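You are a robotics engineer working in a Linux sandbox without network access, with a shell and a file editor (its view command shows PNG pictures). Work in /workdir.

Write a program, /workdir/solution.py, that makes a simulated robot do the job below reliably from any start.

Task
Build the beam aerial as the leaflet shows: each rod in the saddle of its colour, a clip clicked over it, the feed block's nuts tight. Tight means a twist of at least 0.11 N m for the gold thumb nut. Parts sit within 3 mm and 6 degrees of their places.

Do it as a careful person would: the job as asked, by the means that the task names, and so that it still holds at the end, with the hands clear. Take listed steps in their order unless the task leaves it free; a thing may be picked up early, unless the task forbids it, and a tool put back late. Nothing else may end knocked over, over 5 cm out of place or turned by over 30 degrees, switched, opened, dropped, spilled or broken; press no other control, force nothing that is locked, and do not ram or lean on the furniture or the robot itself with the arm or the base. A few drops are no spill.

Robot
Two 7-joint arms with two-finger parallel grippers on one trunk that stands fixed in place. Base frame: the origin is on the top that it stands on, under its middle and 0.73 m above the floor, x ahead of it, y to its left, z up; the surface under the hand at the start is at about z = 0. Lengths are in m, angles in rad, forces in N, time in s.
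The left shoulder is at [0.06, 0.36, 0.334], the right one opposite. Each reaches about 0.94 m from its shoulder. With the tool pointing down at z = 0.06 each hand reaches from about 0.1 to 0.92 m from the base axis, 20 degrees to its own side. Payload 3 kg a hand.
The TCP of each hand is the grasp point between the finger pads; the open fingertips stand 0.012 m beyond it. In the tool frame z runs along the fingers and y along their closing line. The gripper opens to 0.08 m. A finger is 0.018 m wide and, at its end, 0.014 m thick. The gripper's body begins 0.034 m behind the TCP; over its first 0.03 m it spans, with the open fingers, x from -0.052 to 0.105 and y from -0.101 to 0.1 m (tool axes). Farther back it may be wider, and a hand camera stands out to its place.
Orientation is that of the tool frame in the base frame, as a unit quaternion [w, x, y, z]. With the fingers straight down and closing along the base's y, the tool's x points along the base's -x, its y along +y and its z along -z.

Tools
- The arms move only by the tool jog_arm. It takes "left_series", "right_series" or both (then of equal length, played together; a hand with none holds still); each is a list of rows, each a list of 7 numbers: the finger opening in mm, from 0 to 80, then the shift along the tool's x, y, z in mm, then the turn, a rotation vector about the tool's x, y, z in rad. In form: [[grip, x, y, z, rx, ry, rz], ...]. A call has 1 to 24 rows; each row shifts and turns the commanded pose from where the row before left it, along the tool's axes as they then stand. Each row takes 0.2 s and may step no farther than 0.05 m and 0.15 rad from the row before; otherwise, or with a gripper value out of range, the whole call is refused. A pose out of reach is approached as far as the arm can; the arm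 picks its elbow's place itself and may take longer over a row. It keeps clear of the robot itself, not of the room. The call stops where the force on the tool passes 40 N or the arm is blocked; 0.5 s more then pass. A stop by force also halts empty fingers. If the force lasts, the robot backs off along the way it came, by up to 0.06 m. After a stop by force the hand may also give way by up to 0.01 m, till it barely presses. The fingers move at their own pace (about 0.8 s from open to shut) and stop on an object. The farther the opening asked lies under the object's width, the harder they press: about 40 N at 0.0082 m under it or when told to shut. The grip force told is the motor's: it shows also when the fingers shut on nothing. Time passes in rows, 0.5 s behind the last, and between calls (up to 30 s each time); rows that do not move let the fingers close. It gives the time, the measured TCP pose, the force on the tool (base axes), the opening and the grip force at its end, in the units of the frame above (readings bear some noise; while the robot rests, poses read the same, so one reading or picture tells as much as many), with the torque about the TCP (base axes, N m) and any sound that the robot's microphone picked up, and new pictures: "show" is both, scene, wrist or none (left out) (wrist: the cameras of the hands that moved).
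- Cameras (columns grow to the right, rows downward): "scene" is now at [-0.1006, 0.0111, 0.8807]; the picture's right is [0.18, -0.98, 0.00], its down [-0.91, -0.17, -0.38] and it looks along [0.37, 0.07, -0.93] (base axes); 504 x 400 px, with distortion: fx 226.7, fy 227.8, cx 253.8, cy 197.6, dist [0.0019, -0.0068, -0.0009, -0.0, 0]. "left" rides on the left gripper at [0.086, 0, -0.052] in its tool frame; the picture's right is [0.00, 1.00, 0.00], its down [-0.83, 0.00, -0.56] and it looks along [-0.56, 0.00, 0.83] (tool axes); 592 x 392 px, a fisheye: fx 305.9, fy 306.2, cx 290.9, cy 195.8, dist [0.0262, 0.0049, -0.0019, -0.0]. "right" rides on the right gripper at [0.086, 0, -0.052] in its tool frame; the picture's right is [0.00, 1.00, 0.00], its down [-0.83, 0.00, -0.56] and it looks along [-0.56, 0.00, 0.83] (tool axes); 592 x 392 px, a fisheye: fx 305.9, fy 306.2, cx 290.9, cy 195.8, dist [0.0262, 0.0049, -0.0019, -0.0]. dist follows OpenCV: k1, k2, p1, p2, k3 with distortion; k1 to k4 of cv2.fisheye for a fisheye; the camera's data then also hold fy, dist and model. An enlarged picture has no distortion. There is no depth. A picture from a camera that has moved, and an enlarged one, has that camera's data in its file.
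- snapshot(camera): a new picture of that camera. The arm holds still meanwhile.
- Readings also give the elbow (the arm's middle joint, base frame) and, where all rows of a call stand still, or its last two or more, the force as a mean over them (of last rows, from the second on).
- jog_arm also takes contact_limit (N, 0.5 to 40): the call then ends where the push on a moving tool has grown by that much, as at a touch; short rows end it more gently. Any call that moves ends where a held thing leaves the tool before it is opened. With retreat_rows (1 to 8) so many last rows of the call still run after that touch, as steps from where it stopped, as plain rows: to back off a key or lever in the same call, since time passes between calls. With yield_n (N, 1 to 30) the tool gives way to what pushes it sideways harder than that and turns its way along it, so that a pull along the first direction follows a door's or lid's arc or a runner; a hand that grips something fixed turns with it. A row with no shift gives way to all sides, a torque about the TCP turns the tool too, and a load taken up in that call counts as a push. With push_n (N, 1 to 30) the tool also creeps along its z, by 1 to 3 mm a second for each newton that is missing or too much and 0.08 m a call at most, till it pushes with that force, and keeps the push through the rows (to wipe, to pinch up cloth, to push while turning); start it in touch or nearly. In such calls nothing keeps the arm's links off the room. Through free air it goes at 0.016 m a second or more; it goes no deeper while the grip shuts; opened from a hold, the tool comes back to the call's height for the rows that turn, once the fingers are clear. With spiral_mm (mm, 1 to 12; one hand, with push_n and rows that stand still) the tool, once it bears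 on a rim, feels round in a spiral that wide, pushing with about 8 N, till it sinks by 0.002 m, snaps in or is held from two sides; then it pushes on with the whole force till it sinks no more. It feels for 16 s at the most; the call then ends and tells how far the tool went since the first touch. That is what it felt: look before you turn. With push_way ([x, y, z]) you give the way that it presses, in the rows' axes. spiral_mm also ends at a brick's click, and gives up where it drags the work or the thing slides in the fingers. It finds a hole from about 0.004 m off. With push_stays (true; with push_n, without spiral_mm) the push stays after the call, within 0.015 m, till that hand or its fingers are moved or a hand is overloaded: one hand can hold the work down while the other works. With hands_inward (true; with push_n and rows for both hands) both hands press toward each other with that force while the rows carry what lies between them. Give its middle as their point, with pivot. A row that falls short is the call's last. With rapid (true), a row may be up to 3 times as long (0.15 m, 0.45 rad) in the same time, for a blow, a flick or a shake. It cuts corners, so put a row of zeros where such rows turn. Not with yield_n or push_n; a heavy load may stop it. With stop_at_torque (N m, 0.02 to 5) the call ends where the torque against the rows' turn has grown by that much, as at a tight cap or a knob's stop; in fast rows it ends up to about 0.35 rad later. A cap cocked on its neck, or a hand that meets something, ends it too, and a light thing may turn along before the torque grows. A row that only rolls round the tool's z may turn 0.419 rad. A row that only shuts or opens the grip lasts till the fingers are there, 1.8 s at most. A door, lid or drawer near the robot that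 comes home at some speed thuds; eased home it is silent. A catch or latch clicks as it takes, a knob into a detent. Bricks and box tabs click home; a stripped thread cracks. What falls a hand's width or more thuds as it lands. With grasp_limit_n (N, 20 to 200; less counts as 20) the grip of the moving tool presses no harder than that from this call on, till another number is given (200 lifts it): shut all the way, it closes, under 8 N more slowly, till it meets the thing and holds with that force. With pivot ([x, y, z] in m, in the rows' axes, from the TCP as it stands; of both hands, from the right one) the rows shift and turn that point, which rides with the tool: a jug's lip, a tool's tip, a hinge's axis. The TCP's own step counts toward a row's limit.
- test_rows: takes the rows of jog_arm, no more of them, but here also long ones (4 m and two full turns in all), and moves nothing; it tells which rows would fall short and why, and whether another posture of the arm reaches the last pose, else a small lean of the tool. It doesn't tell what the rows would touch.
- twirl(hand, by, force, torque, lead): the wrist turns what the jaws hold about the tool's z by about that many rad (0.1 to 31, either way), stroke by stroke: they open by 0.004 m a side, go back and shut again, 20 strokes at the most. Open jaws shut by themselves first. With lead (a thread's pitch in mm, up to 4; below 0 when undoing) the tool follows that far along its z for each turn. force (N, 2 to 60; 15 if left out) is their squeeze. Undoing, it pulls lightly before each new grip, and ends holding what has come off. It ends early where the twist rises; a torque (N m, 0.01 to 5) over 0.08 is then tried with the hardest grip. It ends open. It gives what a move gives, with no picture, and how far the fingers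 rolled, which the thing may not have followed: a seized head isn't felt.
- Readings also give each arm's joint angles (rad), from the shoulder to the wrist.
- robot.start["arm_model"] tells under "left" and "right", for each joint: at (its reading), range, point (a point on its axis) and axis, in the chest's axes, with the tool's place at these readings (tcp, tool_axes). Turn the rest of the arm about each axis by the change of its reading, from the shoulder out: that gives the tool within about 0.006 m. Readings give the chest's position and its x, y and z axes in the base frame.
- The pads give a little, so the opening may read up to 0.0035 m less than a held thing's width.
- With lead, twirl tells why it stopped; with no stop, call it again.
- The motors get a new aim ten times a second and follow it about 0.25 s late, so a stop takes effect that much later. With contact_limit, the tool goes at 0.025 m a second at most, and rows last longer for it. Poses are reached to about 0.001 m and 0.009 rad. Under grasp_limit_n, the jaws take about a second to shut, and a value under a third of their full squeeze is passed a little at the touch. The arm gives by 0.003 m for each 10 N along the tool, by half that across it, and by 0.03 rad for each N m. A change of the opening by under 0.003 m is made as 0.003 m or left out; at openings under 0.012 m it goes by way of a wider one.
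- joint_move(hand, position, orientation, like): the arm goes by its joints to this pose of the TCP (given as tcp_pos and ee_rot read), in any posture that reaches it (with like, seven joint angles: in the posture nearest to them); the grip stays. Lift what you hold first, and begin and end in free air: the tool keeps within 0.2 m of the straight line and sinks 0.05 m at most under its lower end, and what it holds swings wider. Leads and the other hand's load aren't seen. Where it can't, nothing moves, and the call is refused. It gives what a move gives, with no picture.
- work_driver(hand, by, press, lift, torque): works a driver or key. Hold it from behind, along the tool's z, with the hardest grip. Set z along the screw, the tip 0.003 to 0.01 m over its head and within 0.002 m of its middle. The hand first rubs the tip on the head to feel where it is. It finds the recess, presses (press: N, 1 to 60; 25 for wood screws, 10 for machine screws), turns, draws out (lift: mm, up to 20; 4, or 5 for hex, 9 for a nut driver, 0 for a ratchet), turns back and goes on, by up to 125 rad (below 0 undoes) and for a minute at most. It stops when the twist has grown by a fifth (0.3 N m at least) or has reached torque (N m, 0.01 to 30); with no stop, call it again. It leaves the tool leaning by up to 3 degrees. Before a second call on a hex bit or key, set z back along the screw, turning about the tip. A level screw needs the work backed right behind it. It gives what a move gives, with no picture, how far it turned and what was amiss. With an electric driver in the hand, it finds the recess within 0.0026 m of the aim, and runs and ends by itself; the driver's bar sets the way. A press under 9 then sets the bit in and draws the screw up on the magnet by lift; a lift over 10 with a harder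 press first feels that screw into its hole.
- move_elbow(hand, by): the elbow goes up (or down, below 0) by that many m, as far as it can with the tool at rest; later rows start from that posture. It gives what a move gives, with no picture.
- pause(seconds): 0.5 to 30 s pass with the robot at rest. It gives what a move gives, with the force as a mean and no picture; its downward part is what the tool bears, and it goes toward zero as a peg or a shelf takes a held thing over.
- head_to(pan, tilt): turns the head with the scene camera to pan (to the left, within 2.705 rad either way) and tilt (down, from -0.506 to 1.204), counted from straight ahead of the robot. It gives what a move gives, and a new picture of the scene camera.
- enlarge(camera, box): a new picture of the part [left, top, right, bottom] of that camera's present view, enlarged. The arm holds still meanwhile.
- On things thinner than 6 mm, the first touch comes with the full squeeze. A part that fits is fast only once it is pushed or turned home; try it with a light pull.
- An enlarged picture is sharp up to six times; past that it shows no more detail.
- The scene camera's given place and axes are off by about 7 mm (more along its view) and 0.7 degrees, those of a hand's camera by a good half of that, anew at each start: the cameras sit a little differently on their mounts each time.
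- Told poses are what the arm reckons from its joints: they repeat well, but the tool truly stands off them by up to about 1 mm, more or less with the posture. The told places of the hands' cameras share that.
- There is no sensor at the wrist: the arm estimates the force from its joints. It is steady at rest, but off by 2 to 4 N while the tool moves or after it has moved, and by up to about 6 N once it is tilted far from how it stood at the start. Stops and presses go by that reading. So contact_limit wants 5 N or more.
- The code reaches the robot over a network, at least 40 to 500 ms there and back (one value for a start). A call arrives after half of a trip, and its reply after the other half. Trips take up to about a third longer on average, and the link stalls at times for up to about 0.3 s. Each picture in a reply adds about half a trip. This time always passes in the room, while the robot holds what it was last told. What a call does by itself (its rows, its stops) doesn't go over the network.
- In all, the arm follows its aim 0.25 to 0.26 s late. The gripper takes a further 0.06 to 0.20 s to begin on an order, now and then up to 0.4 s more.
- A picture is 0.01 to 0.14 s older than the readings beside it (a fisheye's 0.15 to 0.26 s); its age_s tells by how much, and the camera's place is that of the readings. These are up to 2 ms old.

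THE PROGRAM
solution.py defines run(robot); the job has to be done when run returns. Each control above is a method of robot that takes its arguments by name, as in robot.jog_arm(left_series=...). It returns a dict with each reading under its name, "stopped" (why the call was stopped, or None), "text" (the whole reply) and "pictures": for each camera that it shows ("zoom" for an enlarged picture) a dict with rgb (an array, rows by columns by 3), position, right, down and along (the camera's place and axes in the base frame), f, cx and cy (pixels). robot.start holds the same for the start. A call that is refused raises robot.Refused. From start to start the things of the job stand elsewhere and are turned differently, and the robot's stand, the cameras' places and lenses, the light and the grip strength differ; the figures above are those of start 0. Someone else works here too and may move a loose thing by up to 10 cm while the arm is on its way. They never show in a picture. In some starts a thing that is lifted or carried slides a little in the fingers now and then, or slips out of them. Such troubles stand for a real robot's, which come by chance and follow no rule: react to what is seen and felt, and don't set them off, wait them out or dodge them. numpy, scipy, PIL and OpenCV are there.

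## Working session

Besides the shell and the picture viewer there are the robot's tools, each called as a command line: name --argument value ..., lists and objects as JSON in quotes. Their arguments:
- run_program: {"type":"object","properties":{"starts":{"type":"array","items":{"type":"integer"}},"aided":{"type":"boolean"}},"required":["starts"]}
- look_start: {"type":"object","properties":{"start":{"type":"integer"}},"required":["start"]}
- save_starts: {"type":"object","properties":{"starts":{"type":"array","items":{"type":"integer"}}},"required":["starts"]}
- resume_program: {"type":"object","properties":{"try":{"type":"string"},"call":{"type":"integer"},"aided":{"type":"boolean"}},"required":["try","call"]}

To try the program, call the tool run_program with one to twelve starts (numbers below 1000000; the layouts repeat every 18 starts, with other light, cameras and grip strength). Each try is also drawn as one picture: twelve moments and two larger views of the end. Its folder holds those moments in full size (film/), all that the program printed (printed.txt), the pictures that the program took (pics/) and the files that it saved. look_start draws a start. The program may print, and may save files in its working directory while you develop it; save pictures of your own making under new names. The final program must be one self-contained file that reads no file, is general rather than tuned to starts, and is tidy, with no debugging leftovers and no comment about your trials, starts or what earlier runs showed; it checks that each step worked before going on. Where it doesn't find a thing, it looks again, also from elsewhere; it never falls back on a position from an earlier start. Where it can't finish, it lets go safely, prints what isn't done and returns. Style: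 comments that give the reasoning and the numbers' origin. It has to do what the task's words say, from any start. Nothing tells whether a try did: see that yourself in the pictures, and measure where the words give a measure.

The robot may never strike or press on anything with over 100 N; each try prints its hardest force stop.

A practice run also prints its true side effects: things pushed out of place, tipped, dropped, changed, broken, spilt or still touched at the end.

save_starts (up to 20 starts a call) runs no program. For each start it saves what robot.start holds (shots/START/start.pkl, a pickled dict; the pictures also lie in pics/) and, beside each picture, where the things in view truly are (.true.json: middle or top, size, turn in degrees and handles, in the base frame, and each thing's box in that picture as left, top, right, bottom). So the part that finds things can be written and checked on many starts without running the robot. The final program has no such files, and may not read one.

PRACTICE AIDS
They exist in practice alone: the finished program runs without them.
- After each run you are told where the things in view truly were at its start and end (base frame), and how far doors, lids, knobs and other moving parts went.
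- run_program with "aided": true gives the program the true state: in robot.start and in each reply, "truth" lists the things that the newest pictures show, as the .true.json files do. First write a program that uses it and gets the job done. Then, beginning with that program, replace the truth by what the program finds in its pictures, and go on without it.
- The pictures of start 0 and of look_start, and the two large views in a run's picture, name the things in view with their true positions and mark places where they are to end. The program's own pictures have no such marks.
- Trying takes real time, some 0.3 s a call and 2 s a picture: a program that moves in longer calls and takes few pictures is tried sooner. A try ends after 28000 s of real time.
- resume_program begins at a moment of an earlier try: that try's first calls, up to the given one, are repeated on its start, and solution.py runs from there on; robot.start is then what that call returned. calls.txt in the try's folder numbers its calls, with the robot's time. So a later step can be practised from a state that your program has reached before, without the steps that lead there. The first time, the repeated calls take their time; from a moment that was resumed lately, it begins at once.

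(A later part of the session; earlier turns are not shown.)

View /workdir/tmp/m0.png

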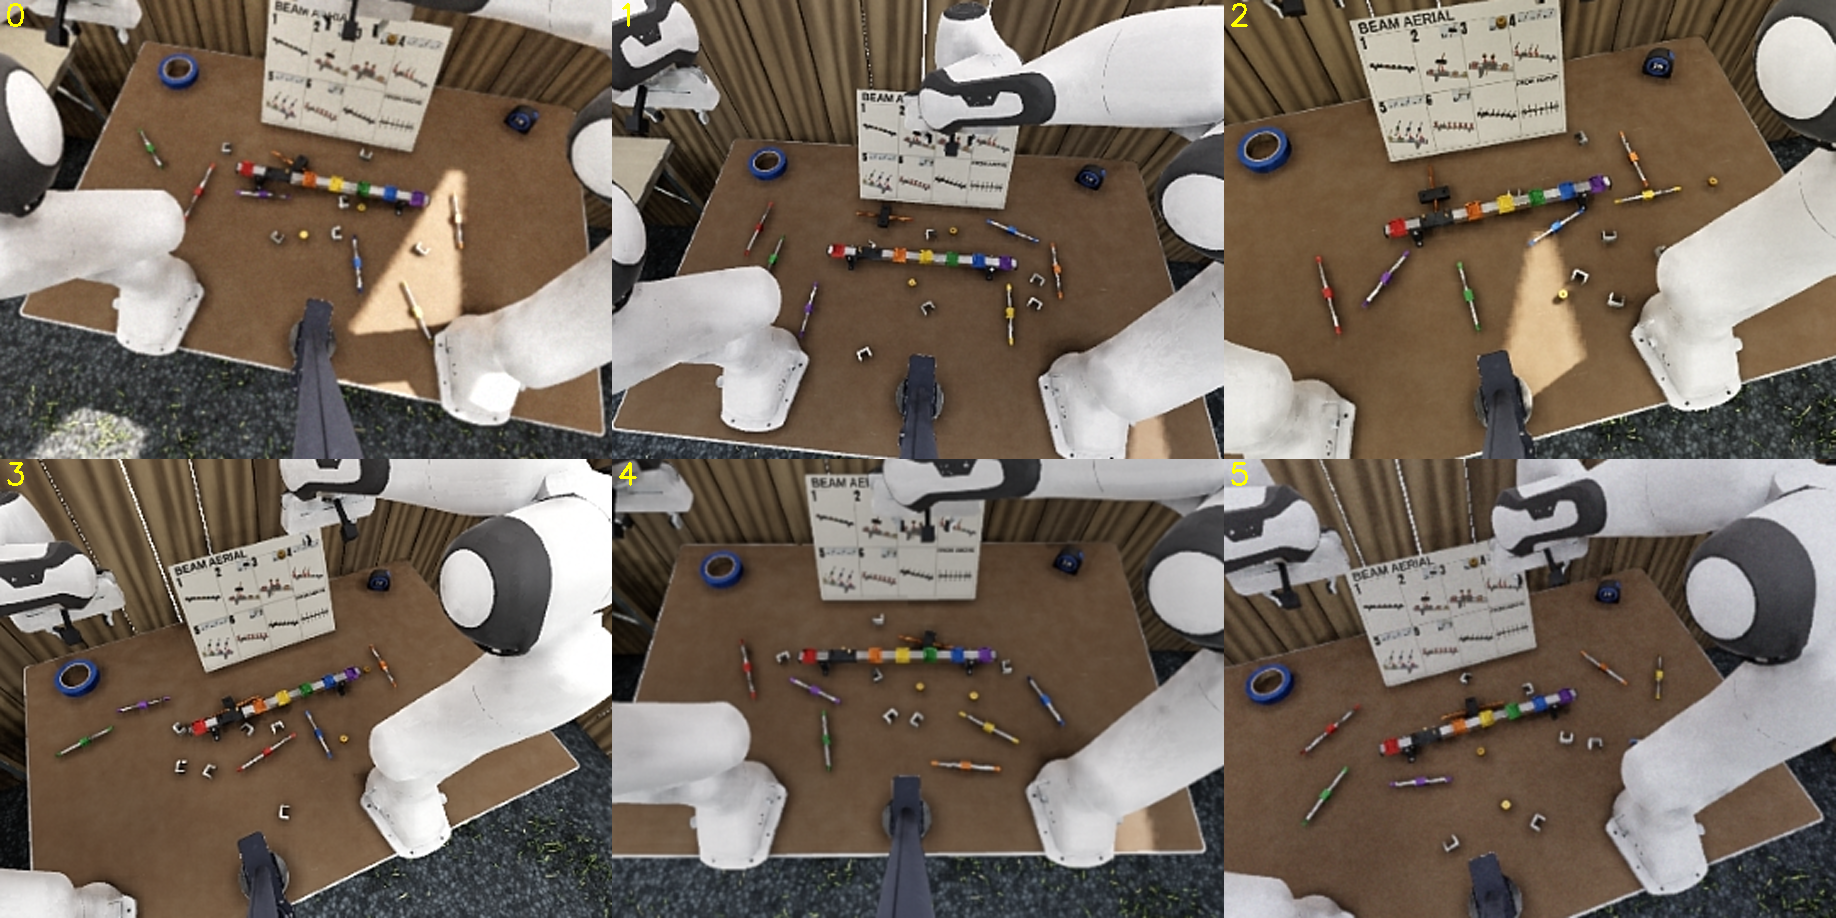

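View /workdir/tmp/m1.png

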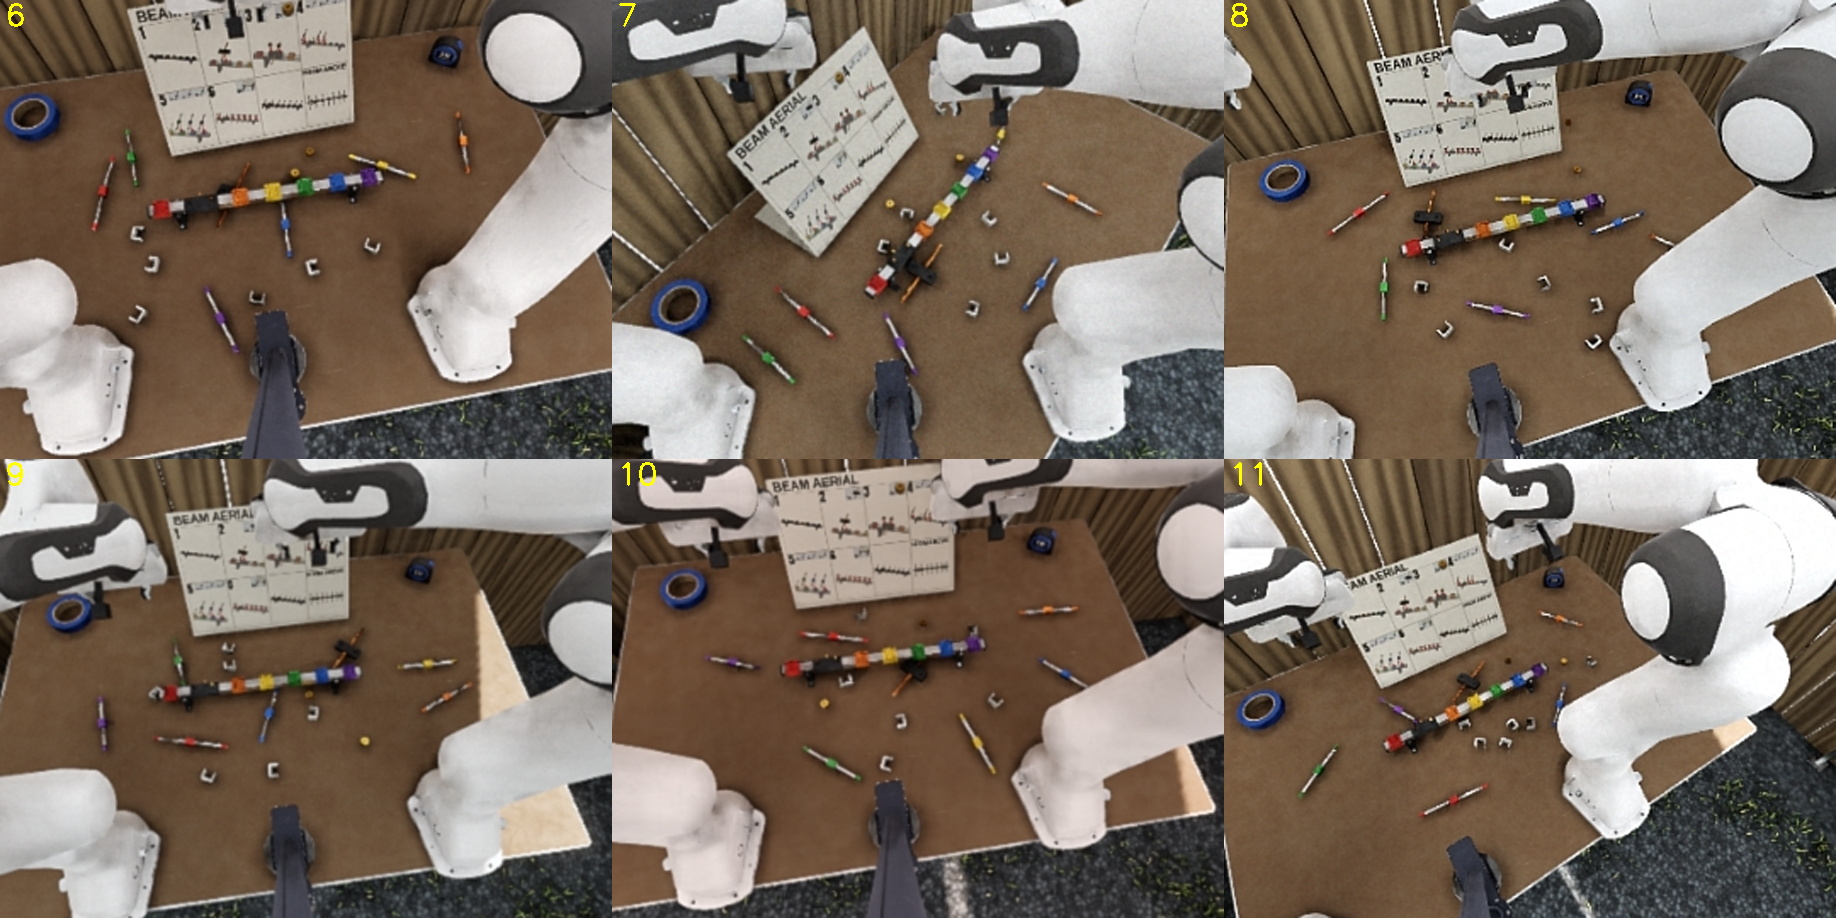

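View /workdir/tmp/m2.png

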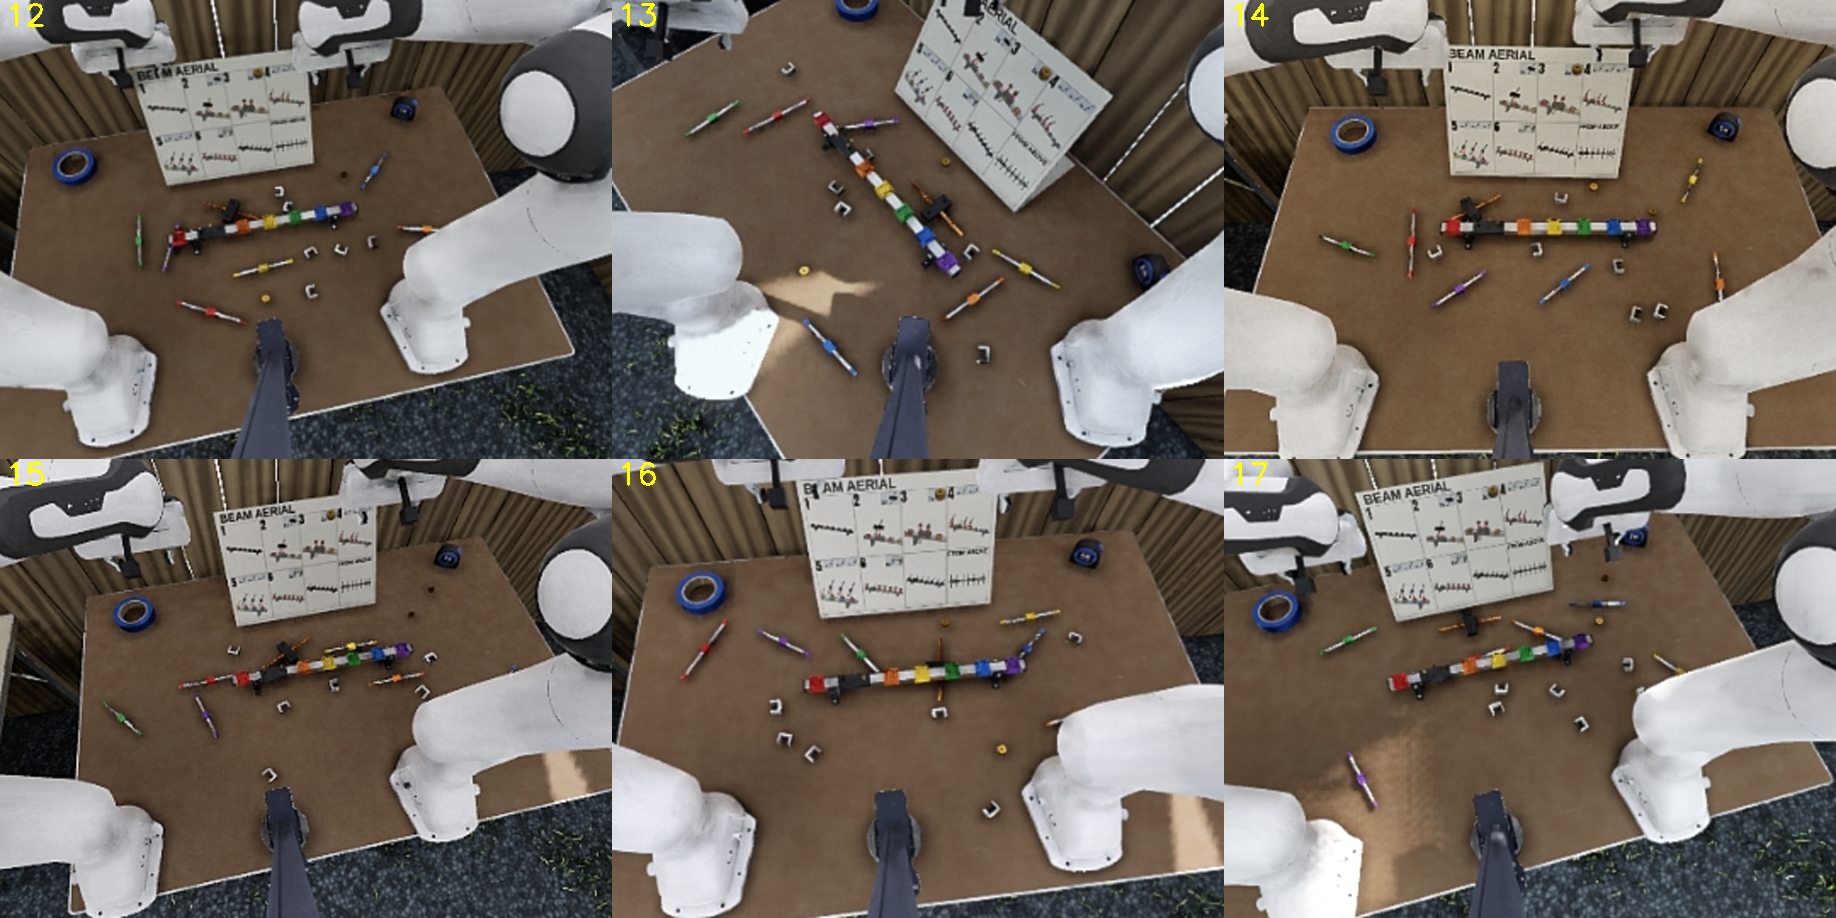

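```bash
cd /workdir; sed -n 120,330p tmp/truth.txt; cat > tmp/base.py <<'E'
import numpy as np, cv2, pickle
from scipy.spatial.transform import Rotation as Rot

def quat_R(q):
    return Rot.from_quat([q[1],q[2],q[3],q[0]]).as_matrix()
def R_quat(R):
    q=Rot.from_matrix(R).as_quat(); return [float(q[3]),float(q[0]),float(q[1]),float(q[2])]
def Rz(a): return Rot.from_rotvec([0,0,a]).as_matrix()
def down(yaw=0.,pitch=0.):
    # yaw 0: tool x = -X, tool y = +Y
    return Rz(yaw)@np.diag([-1.,1.,-1.])@Rot.from_rotvec([0,pitch,0]).as_matrix()
class Bot:
    def __init__(s,robot):
        s.r=robot; s.last=robot.start; s.grip={h:robot.start[h+'_gripper_width']*1000 for h in('left','right')}
        for h in s.grip: s.grip[h]=min(80,s.grip[h])
        s.log=[]
    def pose(s,h):
        return np.array(s.last[h+'_tcp_pos']),quat_R(s.last[h+'_ee_rot'])
    def rows(s,h,p,R,grip=None,step=0.045,astep=0.14):
        p0,R0=s.pose(h)
        g=s.grip[h] if grip is None else grip
        rv=Rot.from_matrix(R0.T@R).as_rotvec(); d=np.asarray(p)-p0
        n=max(1,int(np.ceil(max(np.linalg.norm(d)/step,np.linalg.norm(rv)/astep))))
        out=[];Rc=R0
        for i in range(n):
            out.append([float(g)]+list(map(float,Rc.T@d/n*1000))+list(map(float,rv/n)))
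            Rc=Rc@Rot.from_rotvec(rv/n).as_matrix()
        s.grip[h]=g
        return out
    def move(s,h,p,R,grip=None,step=0.045,**kw):
        rows=s.rows(h,p,R,grip,step)
        for i in range(0,len(rows),24):
            s.last=s.r.jog_arm(**{h+'_series':rows[i:i+24]},**kw)
            if s.last['stopped']: break
        pp,RR=s.pose(h)
        print('move',h,np.round(p,4),'err',np.round((pp-p)*1000,2),np.round(Rot.from_matrix(RR.T@R).as_rotvec(),4),'F',s.last[h+'_force'],'w',s.last[h+'_gripper_width'],s.last['stopped'],'t',s.last['t'])
        return s.last
    def keep(s,r,name=''):
        s.log.append((name,{k:v for k,v in r.items()}))
        return r
    def save(s):
        pickle.dump(s.log,open('log.pkl','wb'))
E
cat tmp/base.py > solution.py; cat >> solution.py <<'E'
def run(robot):
    b=Bot(robot)
    print(robot.start.get('truth'))
    b.move('right',[0.40,-0.35,0.35],down())
    r=robot.enlarge(camera='scene',box=[228,52,352,152]); print(r['text']); print({k:v for k,v in r['pictures']['zoom'].items() if k!='rgb'},r['pictures']['zoom']['rgb'].shape); b.keep(r)
    r=robot.enlarge(camera='scene',box=[210,130,340,210]); b.keep(r)
    b.move('right',[0.40,0.03,0.33],down())
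    r=robot.snapshot(camera='right'); print(r['text']); b.keep(r)
    for box in ([100,100,296,250],[296,100,492,250],[100,220,296,370],[296,220,492,370]):
        r=robot.enlarge(camera='right',box=box); b.keep(r)
        print({k:v for k,v in r['pictures']['zoom'].items() if k!='rgb'},r['pictures']['zoom']['rgb'].shape)
    b.move('right',[0.25,0.03,0.25],down())
    r=robot.snapshot(camera='right'); b.keep(r)
    b.move('right',[0.33,0.15,0.20],down())
    r=robot.snapshot(camera='right'); b.keep(r)
    r=robot.enlarge(camera='right',box=[180,80,420,260]); b.keep(r)
    b.save()
E
```

```text
START 7 [0.4946, 0.1668, 0.3685] [0.4796, -0.2197, 0.2859] [-0.112, 1.089] [-0.0927 -0.0076  0.8866]
    red aerial rod [0.214, 0.17, 0.007] [0.014, 0.174, 0.014] 134.0 0
    orange aerial rod [0.422, -0.475, 0.007] [0.014, 0.153, 0.014] -42.0 0
    yellow aerial rod [0.638, -0.348, 0.007] [0.014, 0.15, 0.014] 63.0 0
    green aerial rod [0.126, 0.241, 0.007] [0.014, 0.147, 0.014] 135.0 0
    blue aerial rod [0.218, -0.342, 0.007] [0.014, 0.144, 0.014] 47.0 0
    purple aerial rod [0.126, -0.024, 0.007] [0.014, 0.14, 0.014] 111.0 0
    black feed block [0.274, -0.089, 0.007] [0.068, 0.164, 0.014] -130.0 0
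    white saddle clip [0.18, -0.184, 0.008] [0.027, 0.016, 0.02] -29.0 90
    white saddle clip [0.425, -0.074, 0.008] [0.027, 0.016, 0.02] 68.0 90
    white saddle clip [0.345, -0.011, 0.008] [0.027, 0.016, 0.02] 158.0 90
    white saddle clip [0.391, -0.264, 0.008] [0.027, 0.016, 0.02] -149.0 90
    white saddle clip [0.288, -0.271, 0.008] [0.027, 0.016, 0.02] -93.0 90
    white saddle clip [0.746, -0.203, 0.008] [0.027, 0.016, 0.02] -160.0 90
    gold thumb nut [0.574, -0.226, 0.007] [0.018, 0.018, 0.013] 122.0 0
    gold thumb nut [0.458, -0.037, 0.007] [0.018, 0.018, 0.013] -35.0 0
    aerial leaflet [0.563, 0.077, 0.133] [0.42, 0.193, 0.265] -40.0 0
START 8 [0.5531, 0.338, 0.3742] [0.5075, -0.1652, 0.3066] [-0.288, 1.066] [-0.0936 -0.0197  0.8882]
    red aerial rod [0.534, 0.202, 0.007] [0.014, 0.174, 0.014] 27.0 0
    orange aerial rod [0.223, -0.511, 0.007] [0.014, 0.153, 0.014] 138.0 0
    yellow aerial rod [0.455, -0.2, 0.007] [0.014, 0.15, 0.014] -19.0 0
    green aerial rod [0.321, 0.17, 0.007] [0.014, 0.147, 0.014] 80.0 0
    blue aerial rod [0.328, -0.395, 0.007] [0.014, 0.144, 0.014] 7.0 0
    purple aerial rod [0.2, -0.059, 0.007] [0.014, 0.14, 0.014] -29.0 0
    black feed block [0.473, 0.042, 0.007] [0.068, 0.164, 0.014] -111.0 0
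    white saddle clip [0.299, 0.09, 0.008] [0.027, 0.016, 0.02] 68.0 90
    white saddle clip [0.077, -0.234, 0.008] [0.027, 0.016, 0.02] -66.0 90
    white saddle clip [0.189, 0.058, 0.008] [0.027, 0.016, 0.02] -55.0 90
    white saddle clip [0.229, -0.174, 0.008] [0.027, 0.016, 0.02] 4.0 90
    white saddle clip [0.148, -0.268, 0.008] [0.027, 0.016, 0.02] -6.0 90
    white saddle clip [0.345, -0.119, 0.008] [0.027, 0.016, 0.02] -135.0 90
    gold thumb nut [0.666, -0.388, 0.007] [0.018, 0.018, 0.013] 83.0 0
    gold thumb nut [0.505, -0.355, 0.007] [0.018, 0.018, 0.013] 67.0 0
    aerial leaflet [0.677, -0.13, 0.133] [0.42, 0.193, 0.265] -90.0 0
START 9 [0.4691, 0.2627, 0.293] [0.5027, -0.1065, 0.3291] [-0.129, 1.101] [-0.0938 -0.0086  0.8857]
    red aerial rod [0.267, 0.2, 0.007] [0.014, 0.174, 0.014] -14.0 0
    orange aerial rod [0.3, -0.425, 0.007] [0.014, 0.153, 0.014] 22.0 0
    yellow aerial rod [0.398, -0.405, 0.007] [0.014, 0.15, 0.014] -1.0 0
    green aerial rod [0.492, 0.228, 0.007] [0.014, 0.147, 0.014] 99.0 0
    blue aerial rod [0.314, 0.011, 0.007] [0.014, 0.144, 0.014] -112.0 0
    purple aerial rod [0.342, 0.407, 0.007] [0.014, 0.14, 0.014] 100.0 0
    black feed block [0.469, -0.211, 0.007] [0.068, 0.164, 0.014] 48.0 0
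    white saddle clip [0.404, 0.282, 0.008] [0.027, 0.016, 0.02] 140.0 90
    white saddle clip [0.302, -0.095, 0.008] [0.027, 0.016, 0.02] -14.0 90
    white saddle clip [0.46, 0.097, 0.008] [0.027, 0.016, 0.02] -89.0 90
    white saddle clip [0.18, 0.16, 0.008] [0.027, 0.016, 0.02] -116.0 90
    white saddle clip [0.513, 0.097, 0.008] [0.027, 0.016, 0.02] -111.0 90
    white saddle clip [0.174, 0.015, 0.008] [0.027, 0.016, 0.02] 178.0 90
    gold thumb nut [0.351, -0.093, 0.007] [0.018, 0.018, 0.013] -138.0 0
    gold thumb nut [0.215, -0.202, 0.007] [0.018, 0.018, 0.013] 82.0 0
    aerial leaflet [0.667, -0.022, 0.133] [0.42, 0.193, 0.265] -90.0 0
START 10 [0.5293, 0.2348, 0.278] [0.5301, -0.2526, 0.2697] [-0.157, 1.152] [-0.0979 -0.0099  0.8825]
    red aerial rod [0.477, 0.09, 0.007] [0.014, 0.174, 0.014] 165.0 0
    orange aerial rod [0.475, -0.469, 0.007] [0.014, 0.153, 0.014] -3.0 0
    yellow aerial rod [0.152, -0.207, 0.007] [0.014, 0.15, 0.014] -72.0 0
    green aerial rod [0.153, 0.118, 0.007] [0.014, 0.147, 0.014] -37.0 0
    blue aerial rod [0.288, -0.457, 0.007] [0.014, 0.144, 0.014] 135.0 0
    purple aerial rod [0.439, 0.339, 0.007] [0.014, 0.14, 0.014] 160.0 0
    black feed block [0.354, -0.095, 0.007] [0.068, 0.164, 0.014] -135.0 0
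    white saddle clip [0.135, -0.001, 0.008] [0.027, 0.016, 0.02] 155.0 90
    white saddle clip [0.537, 0.016, 0.008] [0.027, 0.016, 0.02] -82.0 90
    white saddle clip [0.227, -0.045, 0.008] [0.027, 0.016, 0.02] 0.0 90
    white saddle clip [0.441, -0.261, 0.008] [0.027, 0.016, 0.02] -2.0 90
    white saddle clip [0.245, -0.271, 0.008] [0.027, 0.016, 0.02] -143.0 90
    white saddle clip [0.348, 0.07, 0.008] [0.027, 0.016, 0.02] -83.0 90
    gold thumb nut [0.485, -0.14, 0.007] [0.018, 0.018, 0.013] -89.0 0
    gold thumb nut [0.297, 0.124, 0.007] [0.018, 0.018, 0.013] -60.0 0
    aerial leaflet [0.677, -0.03, 0.133] [0.42, 0.193, 0.265] -90.0 0
START 11 [0.5563, 0.0651, 0.3079] [0.4921, -0.4251, 0.3452] [-0.55, 1.016] [-0.0978 -0.0382  0.8918]
    red aerial rod [0.184, -0.029, 0.007] [0.014, 0.174, 0.014] -6.0 0
    orange aerial rod [0.54, -0.583, 0.007] [0.014, 0.153, 0.014] -54.0 0
    green aerial rod [0.427, 0.231, 0.007] [0.014, 0.147, 0.014] -144.0 0
    blue aerial rod [0.272, -0.4, 0.007] [0.014, 0.144, 0.014] 43.0 0
    purple aerial rod [0.487, -0.005, 0.007] [0.014, 0.14, 0.014] 118.0 0
    black feed block [0.474, -0.214, 0.007] [0.068, 0.164, 0.014] -151.0 0
    white saddle clip [0.248, -0.21, 0.008] [0.027, 0.016, 0.02] 44.0 90
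    white saddle clip [0.282, -0.153, 0.008] [0.027, 0.016, 0.02] 58.0 90
    white saddle clip [0.35, -0.141, 0.008] [0.027, 0.016, 0.02] 83.0 90
    white saddle clip [0.284, -0.254, 0.008] [0.027, 0.016, 0.02] 8.0 90
    white saddle clip [0.345, -0.565, 0.008] [0.027, 0.016, 0.02] -172.0 90
    white saddle clip [0.262, -0.297, 0.008] [0.027, 0.016, 0.02] -28.0 90
    gold thumb nut [0.389, -0.496, 0.007] [0.018, 0.018, 0.013] 167.0 0
    gold thumb nut [0.479, -0.353, 0.007] [0.018, 0.018, 0.013] 87.0 0
    aerial leaflet [0.678, -0.197, 0.133] [0.42, 0.193, 0.265] -90.0 0
    masking tape [0.68, 0.32, 0.013] [0.112, 0.112, 0.025] -90.0 0
START 12 [0.643, 0.1985, 0.2729] [0.5269, -0.2454, 0.2986] [-0.199, 1.121] [-0.0961 -0.0129  0.8845]
    red aerial rod [0.141, 0.133, 0.007] [0.014, 0.174, 0.014] 152.0 0
    orange aerial rod [0.248, -0.447, 0.007] [0.014, 0.153, 0.014] -14.0 0
    yellow aerial rod [0.226, -0.007, 0.007] [0.014, 0.15, 0.014] 4.0 0
    green aerial rod [0.363, 0.297, 0.007] [0.014, 0.147, 0.014] 90.0 0
    blue aerial rod [0.453, -0.363, 0.007] [0.014, 0.144, 0.014] 45.0 0
    purple aerial rod [0.333, 0.217, 0.007] [0.014, 0.14, 0.014] -110.0 0
    black feed block [0.405, 0.053, 0.007] [0.068, 0.164, 0.014] 151.0 0
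    white saddle clip [0.435, -0.084, 0.008] [0.027, 0.016, 0.02] -8.0 90
    white saddle clip [0.143, -0.111, 0.008] [0.027, 0.016, 0.02] -177.0 90
    white saddle clip [0.235, -0.21, 0.008] [0.027, 0.016, 0.02] -122.0 90
    white saddle clip [0.383, -0.1, 0.008] [0.027, 0.016, 0.02] 154.0 90
    white saddle clip [0.242, -0.131, 0.008] [0.027, 0.016, 0.02] 110.0 90
    white saddle clip [0.239, -0.297, 0.008] [0.027, 0.016, 0.02] 177.0 90
    gold thumb nut [0.457, -0.275, 0.007] [0.018, 0.018, 0.013] 109.0 0
    aerial leaflet [0.616, 0.008, 0.133] [0.42, 0.193, 0.265] -91.0 0
    masking tape [0.63, 0.47, 0.013] [0.112, 0.112, 0.025] -90.0 0
START 13 [0.4608, 0.4154, 0.3041] [0.5847, -0.039, 0.3207] [0.115, 1.166] [-0.0988  0.0071  0.8816]
    red aerial rod [0.537, 0.372, 0.007] [0.014, 0.174, 0.014] -140.0 0
    orange aerial rod [0.144, -0.111, 0.007] [0.014, 0.153, 0.014] 40.0 0
    yellow aerial rod [0.22, -0.215, 0.007] [0.014, 0.15, 0.014] 154.0 0
    green aerial rod [0.512, 0.522, 0.007] [0.014, 0.147, 0.014] -131.0 0
    blue aerial rod [0.022, 0.156, 0.007] [0.014, 0.144, 0.014] -37.0 0
    purple aerial rod [0.536, 0.153, 0.007] [0.014, 0.14, 0.014] -164.0 0
    black feed block [0.337, -0.022, 0.007] [0.068, 0.164, 0.014] -44.0 0
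    white saddle clip [0.675, 0.376, 0.008] [0.027, 0.016, 0.02] -35.0 90
    white saddle clip [0.31, 0.177, 0.008] [0.027, 0.016, 0.02] 63.0 90
    white saddle clip [0.446, 0.147, 0.008] [0.027, 0.016, 0.02] -44.0 90
    white saddle clip [0.359, 0.201, 0.008] [0.027, 0.016, 0.02] -120.0 90
    white saddle clip [0.039, -0.136, 0.008] [0.027, 0.016, 0.02] 3.0 90
    white saddle clip [0.242, -0.101, 0.008] [0.027, 0.016, 0.02] 145.0 90
    gold thumb nut [0.165, 0.233, 0.007] [0.018, 0.018, 0.013] 13.0 0
    gold thumb nut [0.453, -0.034, 0.007] [0.018, 0.018, 0.013] -30.0 0
    aerial leaflet [0.563, -0.111, 0.133] [0.42, 0.193, 0.265] -135.0 0
START 14 [0.5132, 0.2065, 0.3492] [0.609, -0.2138, 0.322] [-0.002, 1.07] [-9.100e-02 -2.000e-04  8.879e-01]
    red aerial rod [0.365, 0.233, 0.007] [0.014, 0.174, 0.014] -87.0 0
    orange aerial rod [0.257, -0.454, 0.007] [0.014, 0.153, 0.014] 84.0 0
    yellow aerial rod [0.533, -0.449, 0.007] [0.014, 0.15, 0.014] 61.0 0
    green aerial rod [0.354, 0.381, 0.007] [0.014, 0.147, 0.014] -21.0 0
    blue aerial rod [0.26, -0.113, 0.007] [0.014, 0.144, 0.014] 39.0 0
    purple aerial rod [0.248, 0.118, 0.007] [0.014, 0.14, 0.014] 36.0 0
    black feed block [0.45, 0.101, 0.007] [0.068, 0.164, 0.014] -150.0 0
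    white saddle clip [0.481, -0.116, 0.008] [0.027, 0.016, 0.02] -105.0 90
    white saddle clip [0.335, 0.177, 0.008] [0.027, 0.016, 0.02] -60.0 90
    white saddle clip [0.188, -0.262, 0.008] [0.027, 0.016, 0.02] 161.0 90
    white saddle clip [0.195, -0.314, 0.008] [0.027, 0.016, 0.02] 153.0 90
    white saddle clip [0.341, -0.053, 0.008] [0.027, 0.016, 0.02] 9.0 90
    white saddle clip [0.3, -0.236, 0.008] [0.027, 0.016, 0.02] -179.0 90
    gold thumb nut [0.443, -0.336, 0.007] [0.018, 0.018, 0.013] -119.0 0
    gold thumb nut [0.513, -0.198, 0.007] [0.018, 0.018, 0.013] -150.0 0
    aerial leaflet [0.646, -0.056, 0.133] [0.42, 0.193, 0.265] -92.0 0
START 15 [0.5083, 0.172, 0.348] [0.5255, -0.3245, 0.359] [-0.201, 1.103] [-0.0948 -0.0133  0.8856]
    red aerial rod [0.415, 0.122, 0.007] [0.014, 0.174, 0.014] 1.0 0
    orange aerial rod [0.317, -0.367, 0.007] [0.014, 0.153, 0.014] -180.0 0
    yellow aerial rod [0.441, -0.276, 0.007] [0.014, 0.15, 0.014] -179.0 0
    green aerial rod [0.351, 0.357, 0.007] [0.014, 0.147, 0.014] 130.0 0
    blue aerial rod [0.245, -0.642, 0.007] [0.014, 0.144, 0.014] 37.0 0
    purple aerial rod [0.317, 0.146, 0.007] [0.014, 0.14, 0.014] -71.0 0
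    black feed block [0.46, -0.096, 0.007] [0.068, 0.164, 0.014] 26.0 0
    white saddle clip [0.333, -0.198, 0.008] [0.027, 0.016, 0.02] 177.0 90
    white saddle clip [0.13, 0.012, 0.008] [0.027, 0.016, 0.02] 29.0 90
    white saddle clip [0.494, 0.049, 0.008] [0.027, 0.016, 0.02] -116.0 90
    white saddle clip [0.359, -0.479, 0.008] [0.027, 0.016, 0.02] 106.0 90
    white saddle clip [0.297, -0.054, 0.008] [0.027, 0.016, 0.02] 109.0 90
    white saddle clip [0.265, -0.423, 0.008] [0.027, 0.016, 0.02] 25.0 90
    gold thumb nut [0.513, -0.48, 0.007] [0.018, 0.018, 0.013] 12.0 0
    gold thumb nut [0.592, -0.573, 0.007] [0.018, 0.018, 0.013] 31.0 0
    aerial leaflet [0.677, -0.18, 0.133] [0.42, 0.193, 0.265] -90.0 0
START 16 [0.5454, 0.1217, 0.3503] [0.455, -0.28, 0.3734] [-0.101, 1.136] [-0.0963 -0.0065  0.8836]
    red aerial rod [0.469, 0.399, 0.007] [0.014, 0.174, 0.014] 60.0 0
    orange aerial rod [0.214, -0.422, 0.007] [0.014, 0.153, 0.014] -170.0 0
    yellow aerial rod [0.476, -0.379, 0.007] [0.014, 0.15, 0.014] -173.0 0
    green aerial rod [0.415, 0.038, 0.007] [0.014, 0.147, 0.014] 126.0 0
    blue aerial rod [0.388, -0.349, 0.007] [0.014, 0.144, 0.014] -136.0 0
    purple aerial rod [0.469, 0.218, 0.007] [0.014, 0.14, 0.014] 146.0 0
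    black feed block [0.362, -0.14, 0.007] [0.068, 0.164, 0.014] -99.0 0
    white saddle clip [0.303, 0.232, 0.008] [0.027, 0.016, 0.02] 4.0 90
    white saddle clip [0.226, 0.211, 0.008] [0.027, 0.016, 0.02] 73.0 90
    white saddle clip [0.035, -0.195, 0.008] [0.027, 0.016, 0.02] -56.0 90
    white saddle clip [0.187, 0.152, 0.008] [0.027, 0.016, 0.02] 134.0 90
    white saddle clip [0.249, -0.122, 0.008] [0.027, 0.016, 0.02] 91.0 90
    white saddle clip [0.404, -0.469, 0.008] [0.027, 0.016, 0.02] 59.0 90
    gold thumb nut [0.155, -0.241, 0.007] [0.018, 0.018, 0.013] 136.0 0
    gold thumb nut [0.481, -0.169, 0.007] [0.018, 0.018, 0.013] 92.0 0
    aerial leaflet [0.627, -0.08, 0.133] [0.42, 0.193, 0.265] -90.0 0
START 17 [0.5176, 0.212, 0.2725] [0.4618, -0.3108, 0.2685] [-0.246, 1.129] [-0.0974 -0.0157  0.8839]
    red aerial rod [0.419, -0.044, 0.007] [0.014, 0.174, 0.014] 7.0 0
    orange aerial rod [0.458, -0.214, 0.007] [0.014, 0.153, 0.014] 142.0 0
    yellow aerial rod [0.258, -0.512, 0.007] [0.014, 0.15, 0.014] -55.0 0
    green aerial rod [0.55, 0.253, 0.007] [0.014, 0.147, 0.014] -163.0 0
    blue aerial rod [0.502, -0.386, 0.007] [0.014, 0.144, 0.014] -13.0 0
    purple aerial rod [0.19, 0.252, 0.007] [0.014, 0.14, 0.014] 110.0 0
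    black feed block [0.525, -0.05, 0.007] [0.068, 0.164, 0.014] 0.0 0
    white saddle clip [0.285, -0.209, 0.008] [0.027, 0.016, 0.02] -145.0 90
    white saddle clip [0.309, -0.397, 0.008] [0.027, 0.016, 0.02] -22.0 90
    white saddle clip [0.191, -0.238, 0.008] [0.027, 0.016, 0.02] 16.0 90
    white saddle clip [0.278, -0.063, 0.008] [0.027, 0.016, 0.02] 101.0 90
    white saddle clip [0.228, -0.401, 0.008] [0.027, 0.016, 0.02] -174.0 90
    white saddle clip [0.324, -0.086, 0.008] [0.027, 0.016, 0.02] -110.0 90
    gold thumb nut [0.447, -0.371, 0.007] [0.018, 0.018, 0.013] 34.0 0
    gold thumb nut [0.579, -0.435, 0.007] [0.018, 0.018, 0.013] -171.0 0
    aerial leaflet [0.677, -0.08, 0.133] [0.42, 0.193, 0.265] -90.0 0
```

run_program --starts '[0]' --aided true

```text
start 0: the program ran to its end; ended at 14 s after 14 calls; force stops 0; side effects: none; picture: runs/003_start0/film.png
truly, at the start (base frame, m): red aerial rod middle [0.312, 0.351, 0.007], turned 81.0 degrees; orange aerial rod middle [0.364, -0.305, 0.007], turned -81.0 degrees; yellow aerial rod middle [0.112, -0.225, 0.007], turned 120.0 degrees; green aerial rod middle [0.412, 0.516, 0.007], turned -46.0 degrees; blue aerial rod middle [0.201, -0.074, 0.007], turned 104.0 degrees; purple aerial rod middle [0.336, 0.187, 0.007], turned -174.0 degrees; black feed block middle [0.436, 0.117, 0.007], turned -23.0 degrees; white saddle clip middle [0.452, 0.314, 0.008], turned -174.0 degrees; white saddle clip middle [0.355, -0.019, 0.008], turned -165.0 degrees; white saddle clip middle [0.227, 0.127, 0.008], turned -116.0 degrees; white saddle clip middle [0.504, -0.056, 0.008], turned -102.0 degrees; white saddle clip middle [0.267, -0.224, 0.008], turned -121.0 degrees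; white saddle clip middle [0.266, -0.014, 0.008], turned -164.0 degrees; gold thumb nut middle [0.347, -0.065, 0.007], turned 148.0 degrees; gold thumb nut middle [0.246, 0.064, 0.007], turned 4.0 degrees; aerial leaflet middle [0.648, 0.03, 0.133], turned -92.0 degrees
truly, at the end (base frame, m): red aerial rod middle [0.312, 0.351, 0.007], turned 81.0 degrees; orange aerial rod middle [0.364, -0.305, 0.007], turned -81.0 degrees; yellow aerial rod middle [0.112, -0.225, 0.007], turned 120.0 degrees; green aerial rod middle [0.412, 0.516, 0.007], turned -46.0 degrees; blue aerial rod middle [0.201, -0.074, 0.007], turned 104.0 degrees; purple aerial rod middle [0.336, 0.187, 0.007], turned -174.0 degrees; black feed block middle [0.436, 0.117, 0.007], turned -23.0 degrees; white saddle clip middle [0.452, 0.314, 0.008], turned -174.0 degrees; white saddle clip middle [0.355, -0.019, 0.008], turned -165.0 degrees; white saddle clip middle [0.227, 0.127, 0.008], turned -116.0 degrees; white saddle clip middle [0.504, -0.056, 0.008], turned -102.0 degrees; white saddle clip middle [0.267, -0.224, 0.008], turned -121.0 degrees; white saddle clip middle [0.266, -0.014, 0.008], turned -164.0 degrees; gold thumb nut middle [0.347, -0.065, 0.007], turned 148.0 degrees; gold thumb nut middle [0.246, 0.064, 0.007], turned 4.0 degrees; aerial leaflet middle [0.648, 0.03, 0.133], turned -92.0 degrees
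tilt': 90, 'foot_top_z': [0.0, 0.016]}, {'name': 'white saddle clip', 'centre': [0.267, -0.224, 0.008], 'size': [0.027, 0.016, 0.02], 'yaw': -121.0, 'tilt': 90, 'foot_top_z': [0.0, 0.016]}, {'name': 'white saddle clip', 'centre': [0.266, -0.014, 0.008], 'size': [0.027, 0.016, 0.02], 'yaw': -164.0, 'tilt': 90, 'foot_top_z': [0.0, 0.016]}, {'name': 'gold thumb nut', 'centre': [0.347, -0.065, 0.007], 'size': [0.018, 0.018, 0.013], 'yaw': 148.0, 'tilt': 0, 'foot_top_z': [0.0, 0.013]}, {'name': 'gold thumb nut', 'centre': [0.246, 0.064, 0.007], 'size': [0.018, 0.018, 0.013], 'yaw': 4.0, 'tilt': 0, 'foot_top_z': [0.0, 0.013]}, {'name': 'aerial leaflet', 'centre': [0.648, 0.03, 0.133], 'size': [0.42, 0.193, 0.265], 'yaw': -92.0, 'tilt': 0, 'foot_top_z': [0.0, 0.265]}]
move right [ 0.4  -0.35  0.35] err [-0.2 -0.2  0. ] [0.004 0.    0.   ] F [-0.8, 0.7, 0.3] w 0.0801 None t 2.8
3.97 times; it has an f, cx and cy of its own
{'position': array([-0.1006,  0.0111,  0.8807]), 'right': array([ 0.1831, -0.9831,  0.    ]), 'down': array([-0.9095, -0.1694, -0.3797]), 'along': array([ 0.3733,  0.0695, -0.9251]), 'f': 901.1, 'cx': 108.0, 'cy': 575.4, 'age_s': 0.041} (396, 504, 3)
move right [0.4  0.03 0.33] err [-0.1 -0.7 -1.6] [-0.006 -0.002 -0.002] F [0.9, -0.9, -0.2] w 0.0801 None t 6.9
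taken
{'position': array([0.3137, 0.0287, 0.3803]), 'right': array([ 8.0e-04,  1.0e+00, -5.9e-03]), 'down': array([0.8275, 0.0026, 0.5613]), 'along': array([ 0.5613, -0.0054, -0.8275]), 'f': 785.9, 'cx': 578.5, 'cy': 360.7, 'age_s': 0.215} (592, 592, 3)
{'position': array([0.3138, 0.0287, 0.3803]), 'right': array([ 8.0e-04,  1.0e+00, -5.9e-03]), 'down': array([0.8275, 0.0027, 0.5613]), 'along': array([ 0.5613, -0.0054, -0.8275]), 'f': 767.3, 'cx': -12.9, 'cy': 360.2, 'age_s': 0.218} (592, 592, 3)
{'position': array([0.3138, 0.0287, 0.3803]), 'right': array([ 8.e-04,  1.e+00, -6.e-03]), 'down': array([0.8275, 0.0026, 0.5613]), 'along': array([ 0.5613, -0.0054, -0.8275]), 'f': 719.0, 'cx': 578.6, 'cy': 3.5, 'age_s': 0.244} (592, 592, 3)
{'position': array([0.3137, 0.0287, 0.3803]), 'right': array([ 8.e-04,  1.e+00, -6.e-03]), 'down': array([0.8276, 0.0027, 0.5613]), 'along': array([ 0.5613, -0.0054, -0.8275]), 'f': 698.9, 'cx': -11.7, 'cy': 7.0, 'age_s': 0.222} (592, 592, 3)
move right [0.25 0.03 0.25] err [ 0.1  0.4 -1.2] [0.002 0.004 0.002] F [-0.9, 1.9, 0.4] w 0.0801 None t 11.3
move right [0.33 0.15 0.2 ] err [-0.5 -0.5 -0.1] [ 0.    -0.004 -0.002] F [1.0, 0.5, 0.9] w 0.0801 None t 13.3
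```

```bash
cd /workdir; ls -R runs/003_start0; cat runs/003_start0/calls.txt | cut -c1-200
```

```text
runs/003_start0:
calls.txt
film
film.png
log.pkl
pics
printed.txt
solution.py

runs/003_start0/film:
00_0s.png
01_0s.png
02_7s.png
03_7s.png
04_7s.png
05_7s.png
06_13s.png
07_13s.png
08_13s.png
09_13s.png
10_14s.png
11_14s.png

runs/003_start0/pics:
000_left.json
000_left.png
000_right.json
000_right.png
000_scene.json
000_scene.png
002_zoom.json
002_zoom.png
003_zoom.json
003_zoom.png
006_right.json
006_right.png
007_zoom.json
007_zoom.png
008_zoom.json
008_zoom.png
009_zoom.json
009_zoom.png
010_zoom.json
010_zoom.png
012_right.json
012_right.png
015_right.json
015_right.png
016_zoom.json
016_zoom.png
1 2.8 s jog_arm
2 3.1 s enlarge
3 3.5 s enlarge
4 6.9 s jog_arm
5 7.1 s snapshot
6 7.5 s enlarge
7 7.9 s enlarge
8 8.2 s enlarge
9 8.7 s enlarge
10 11.3 s jog_arm
11 11.5 s snapshot
12 13.3 s jog_arm
13 13.6 s snapshot
14 13.9 s enlarge
```

View /workdir/runs/003_start0/film.png

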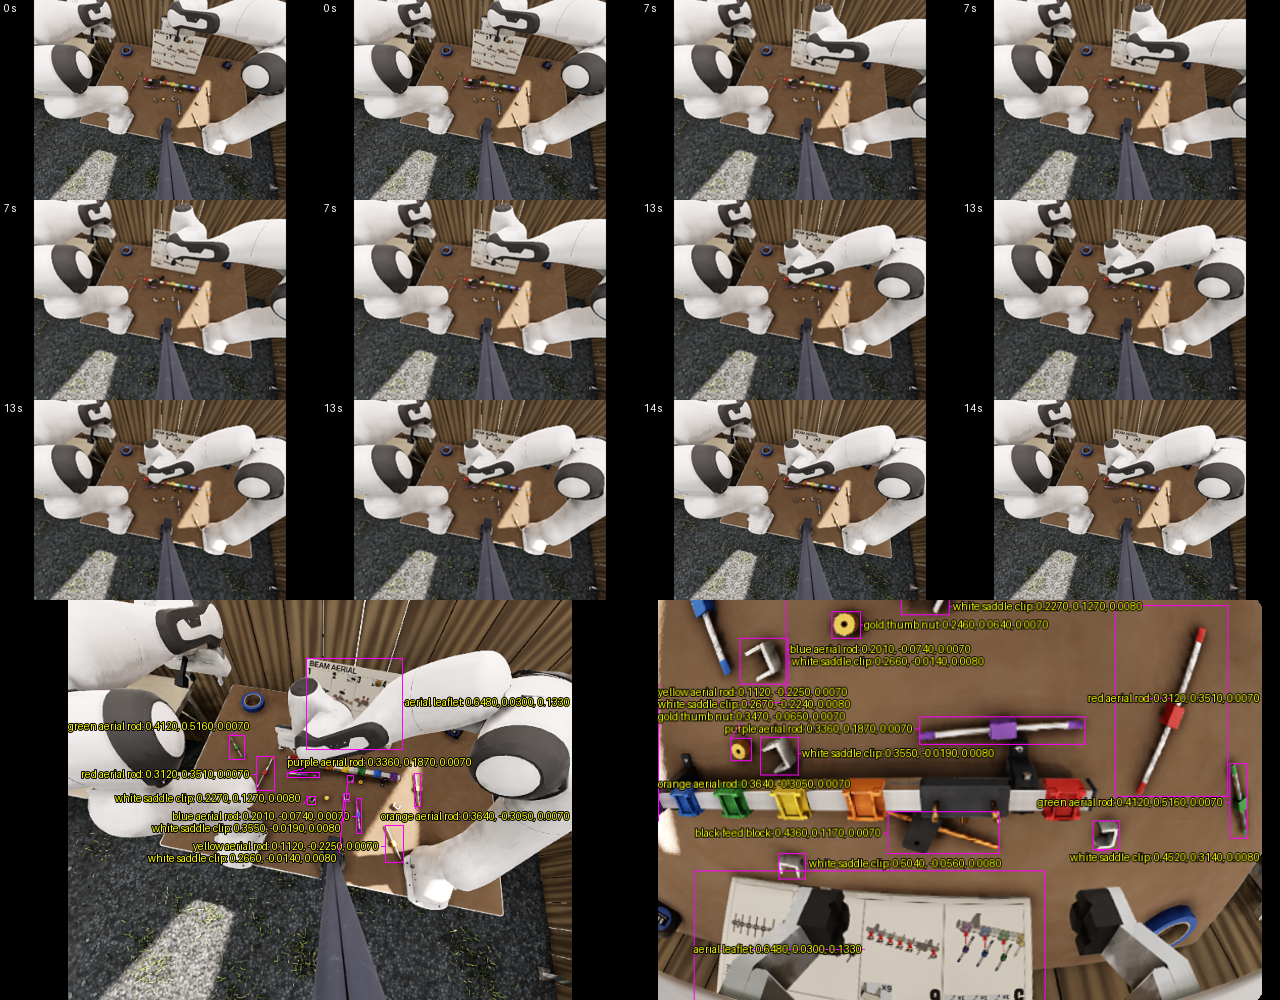

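```bash
cd /workdir; python3 -c "
import cv2,numpy as np
p='runs/003_start0/pics/'
a=[cv2.imread(p+f'{i:03d}_zoom.png') for i in (7,8,9,10)]
m=np.vstack([np.hstack(a[:2]),np.hstack(a[2:])])[::-1,::-1]
cv2.imwrite('tmp/a.png',cv2.resize(m,None,fx=1.4,fy=1.4,interpolation=cv2.INTER_CUBIC))
a=[cv2.imread(p+f'{i:03d}_zoom.png') for i in (2,3)]
print([x.shape for x in a])
cv2.imwrite('tmp/b.png',cv2.resize(np.vstack(a),None,fx=2,fy=2,interpolation=cv2.INTER_CUBIC))
"
```

```text
[(396, 504, 3), (396, 504, 3)]
```

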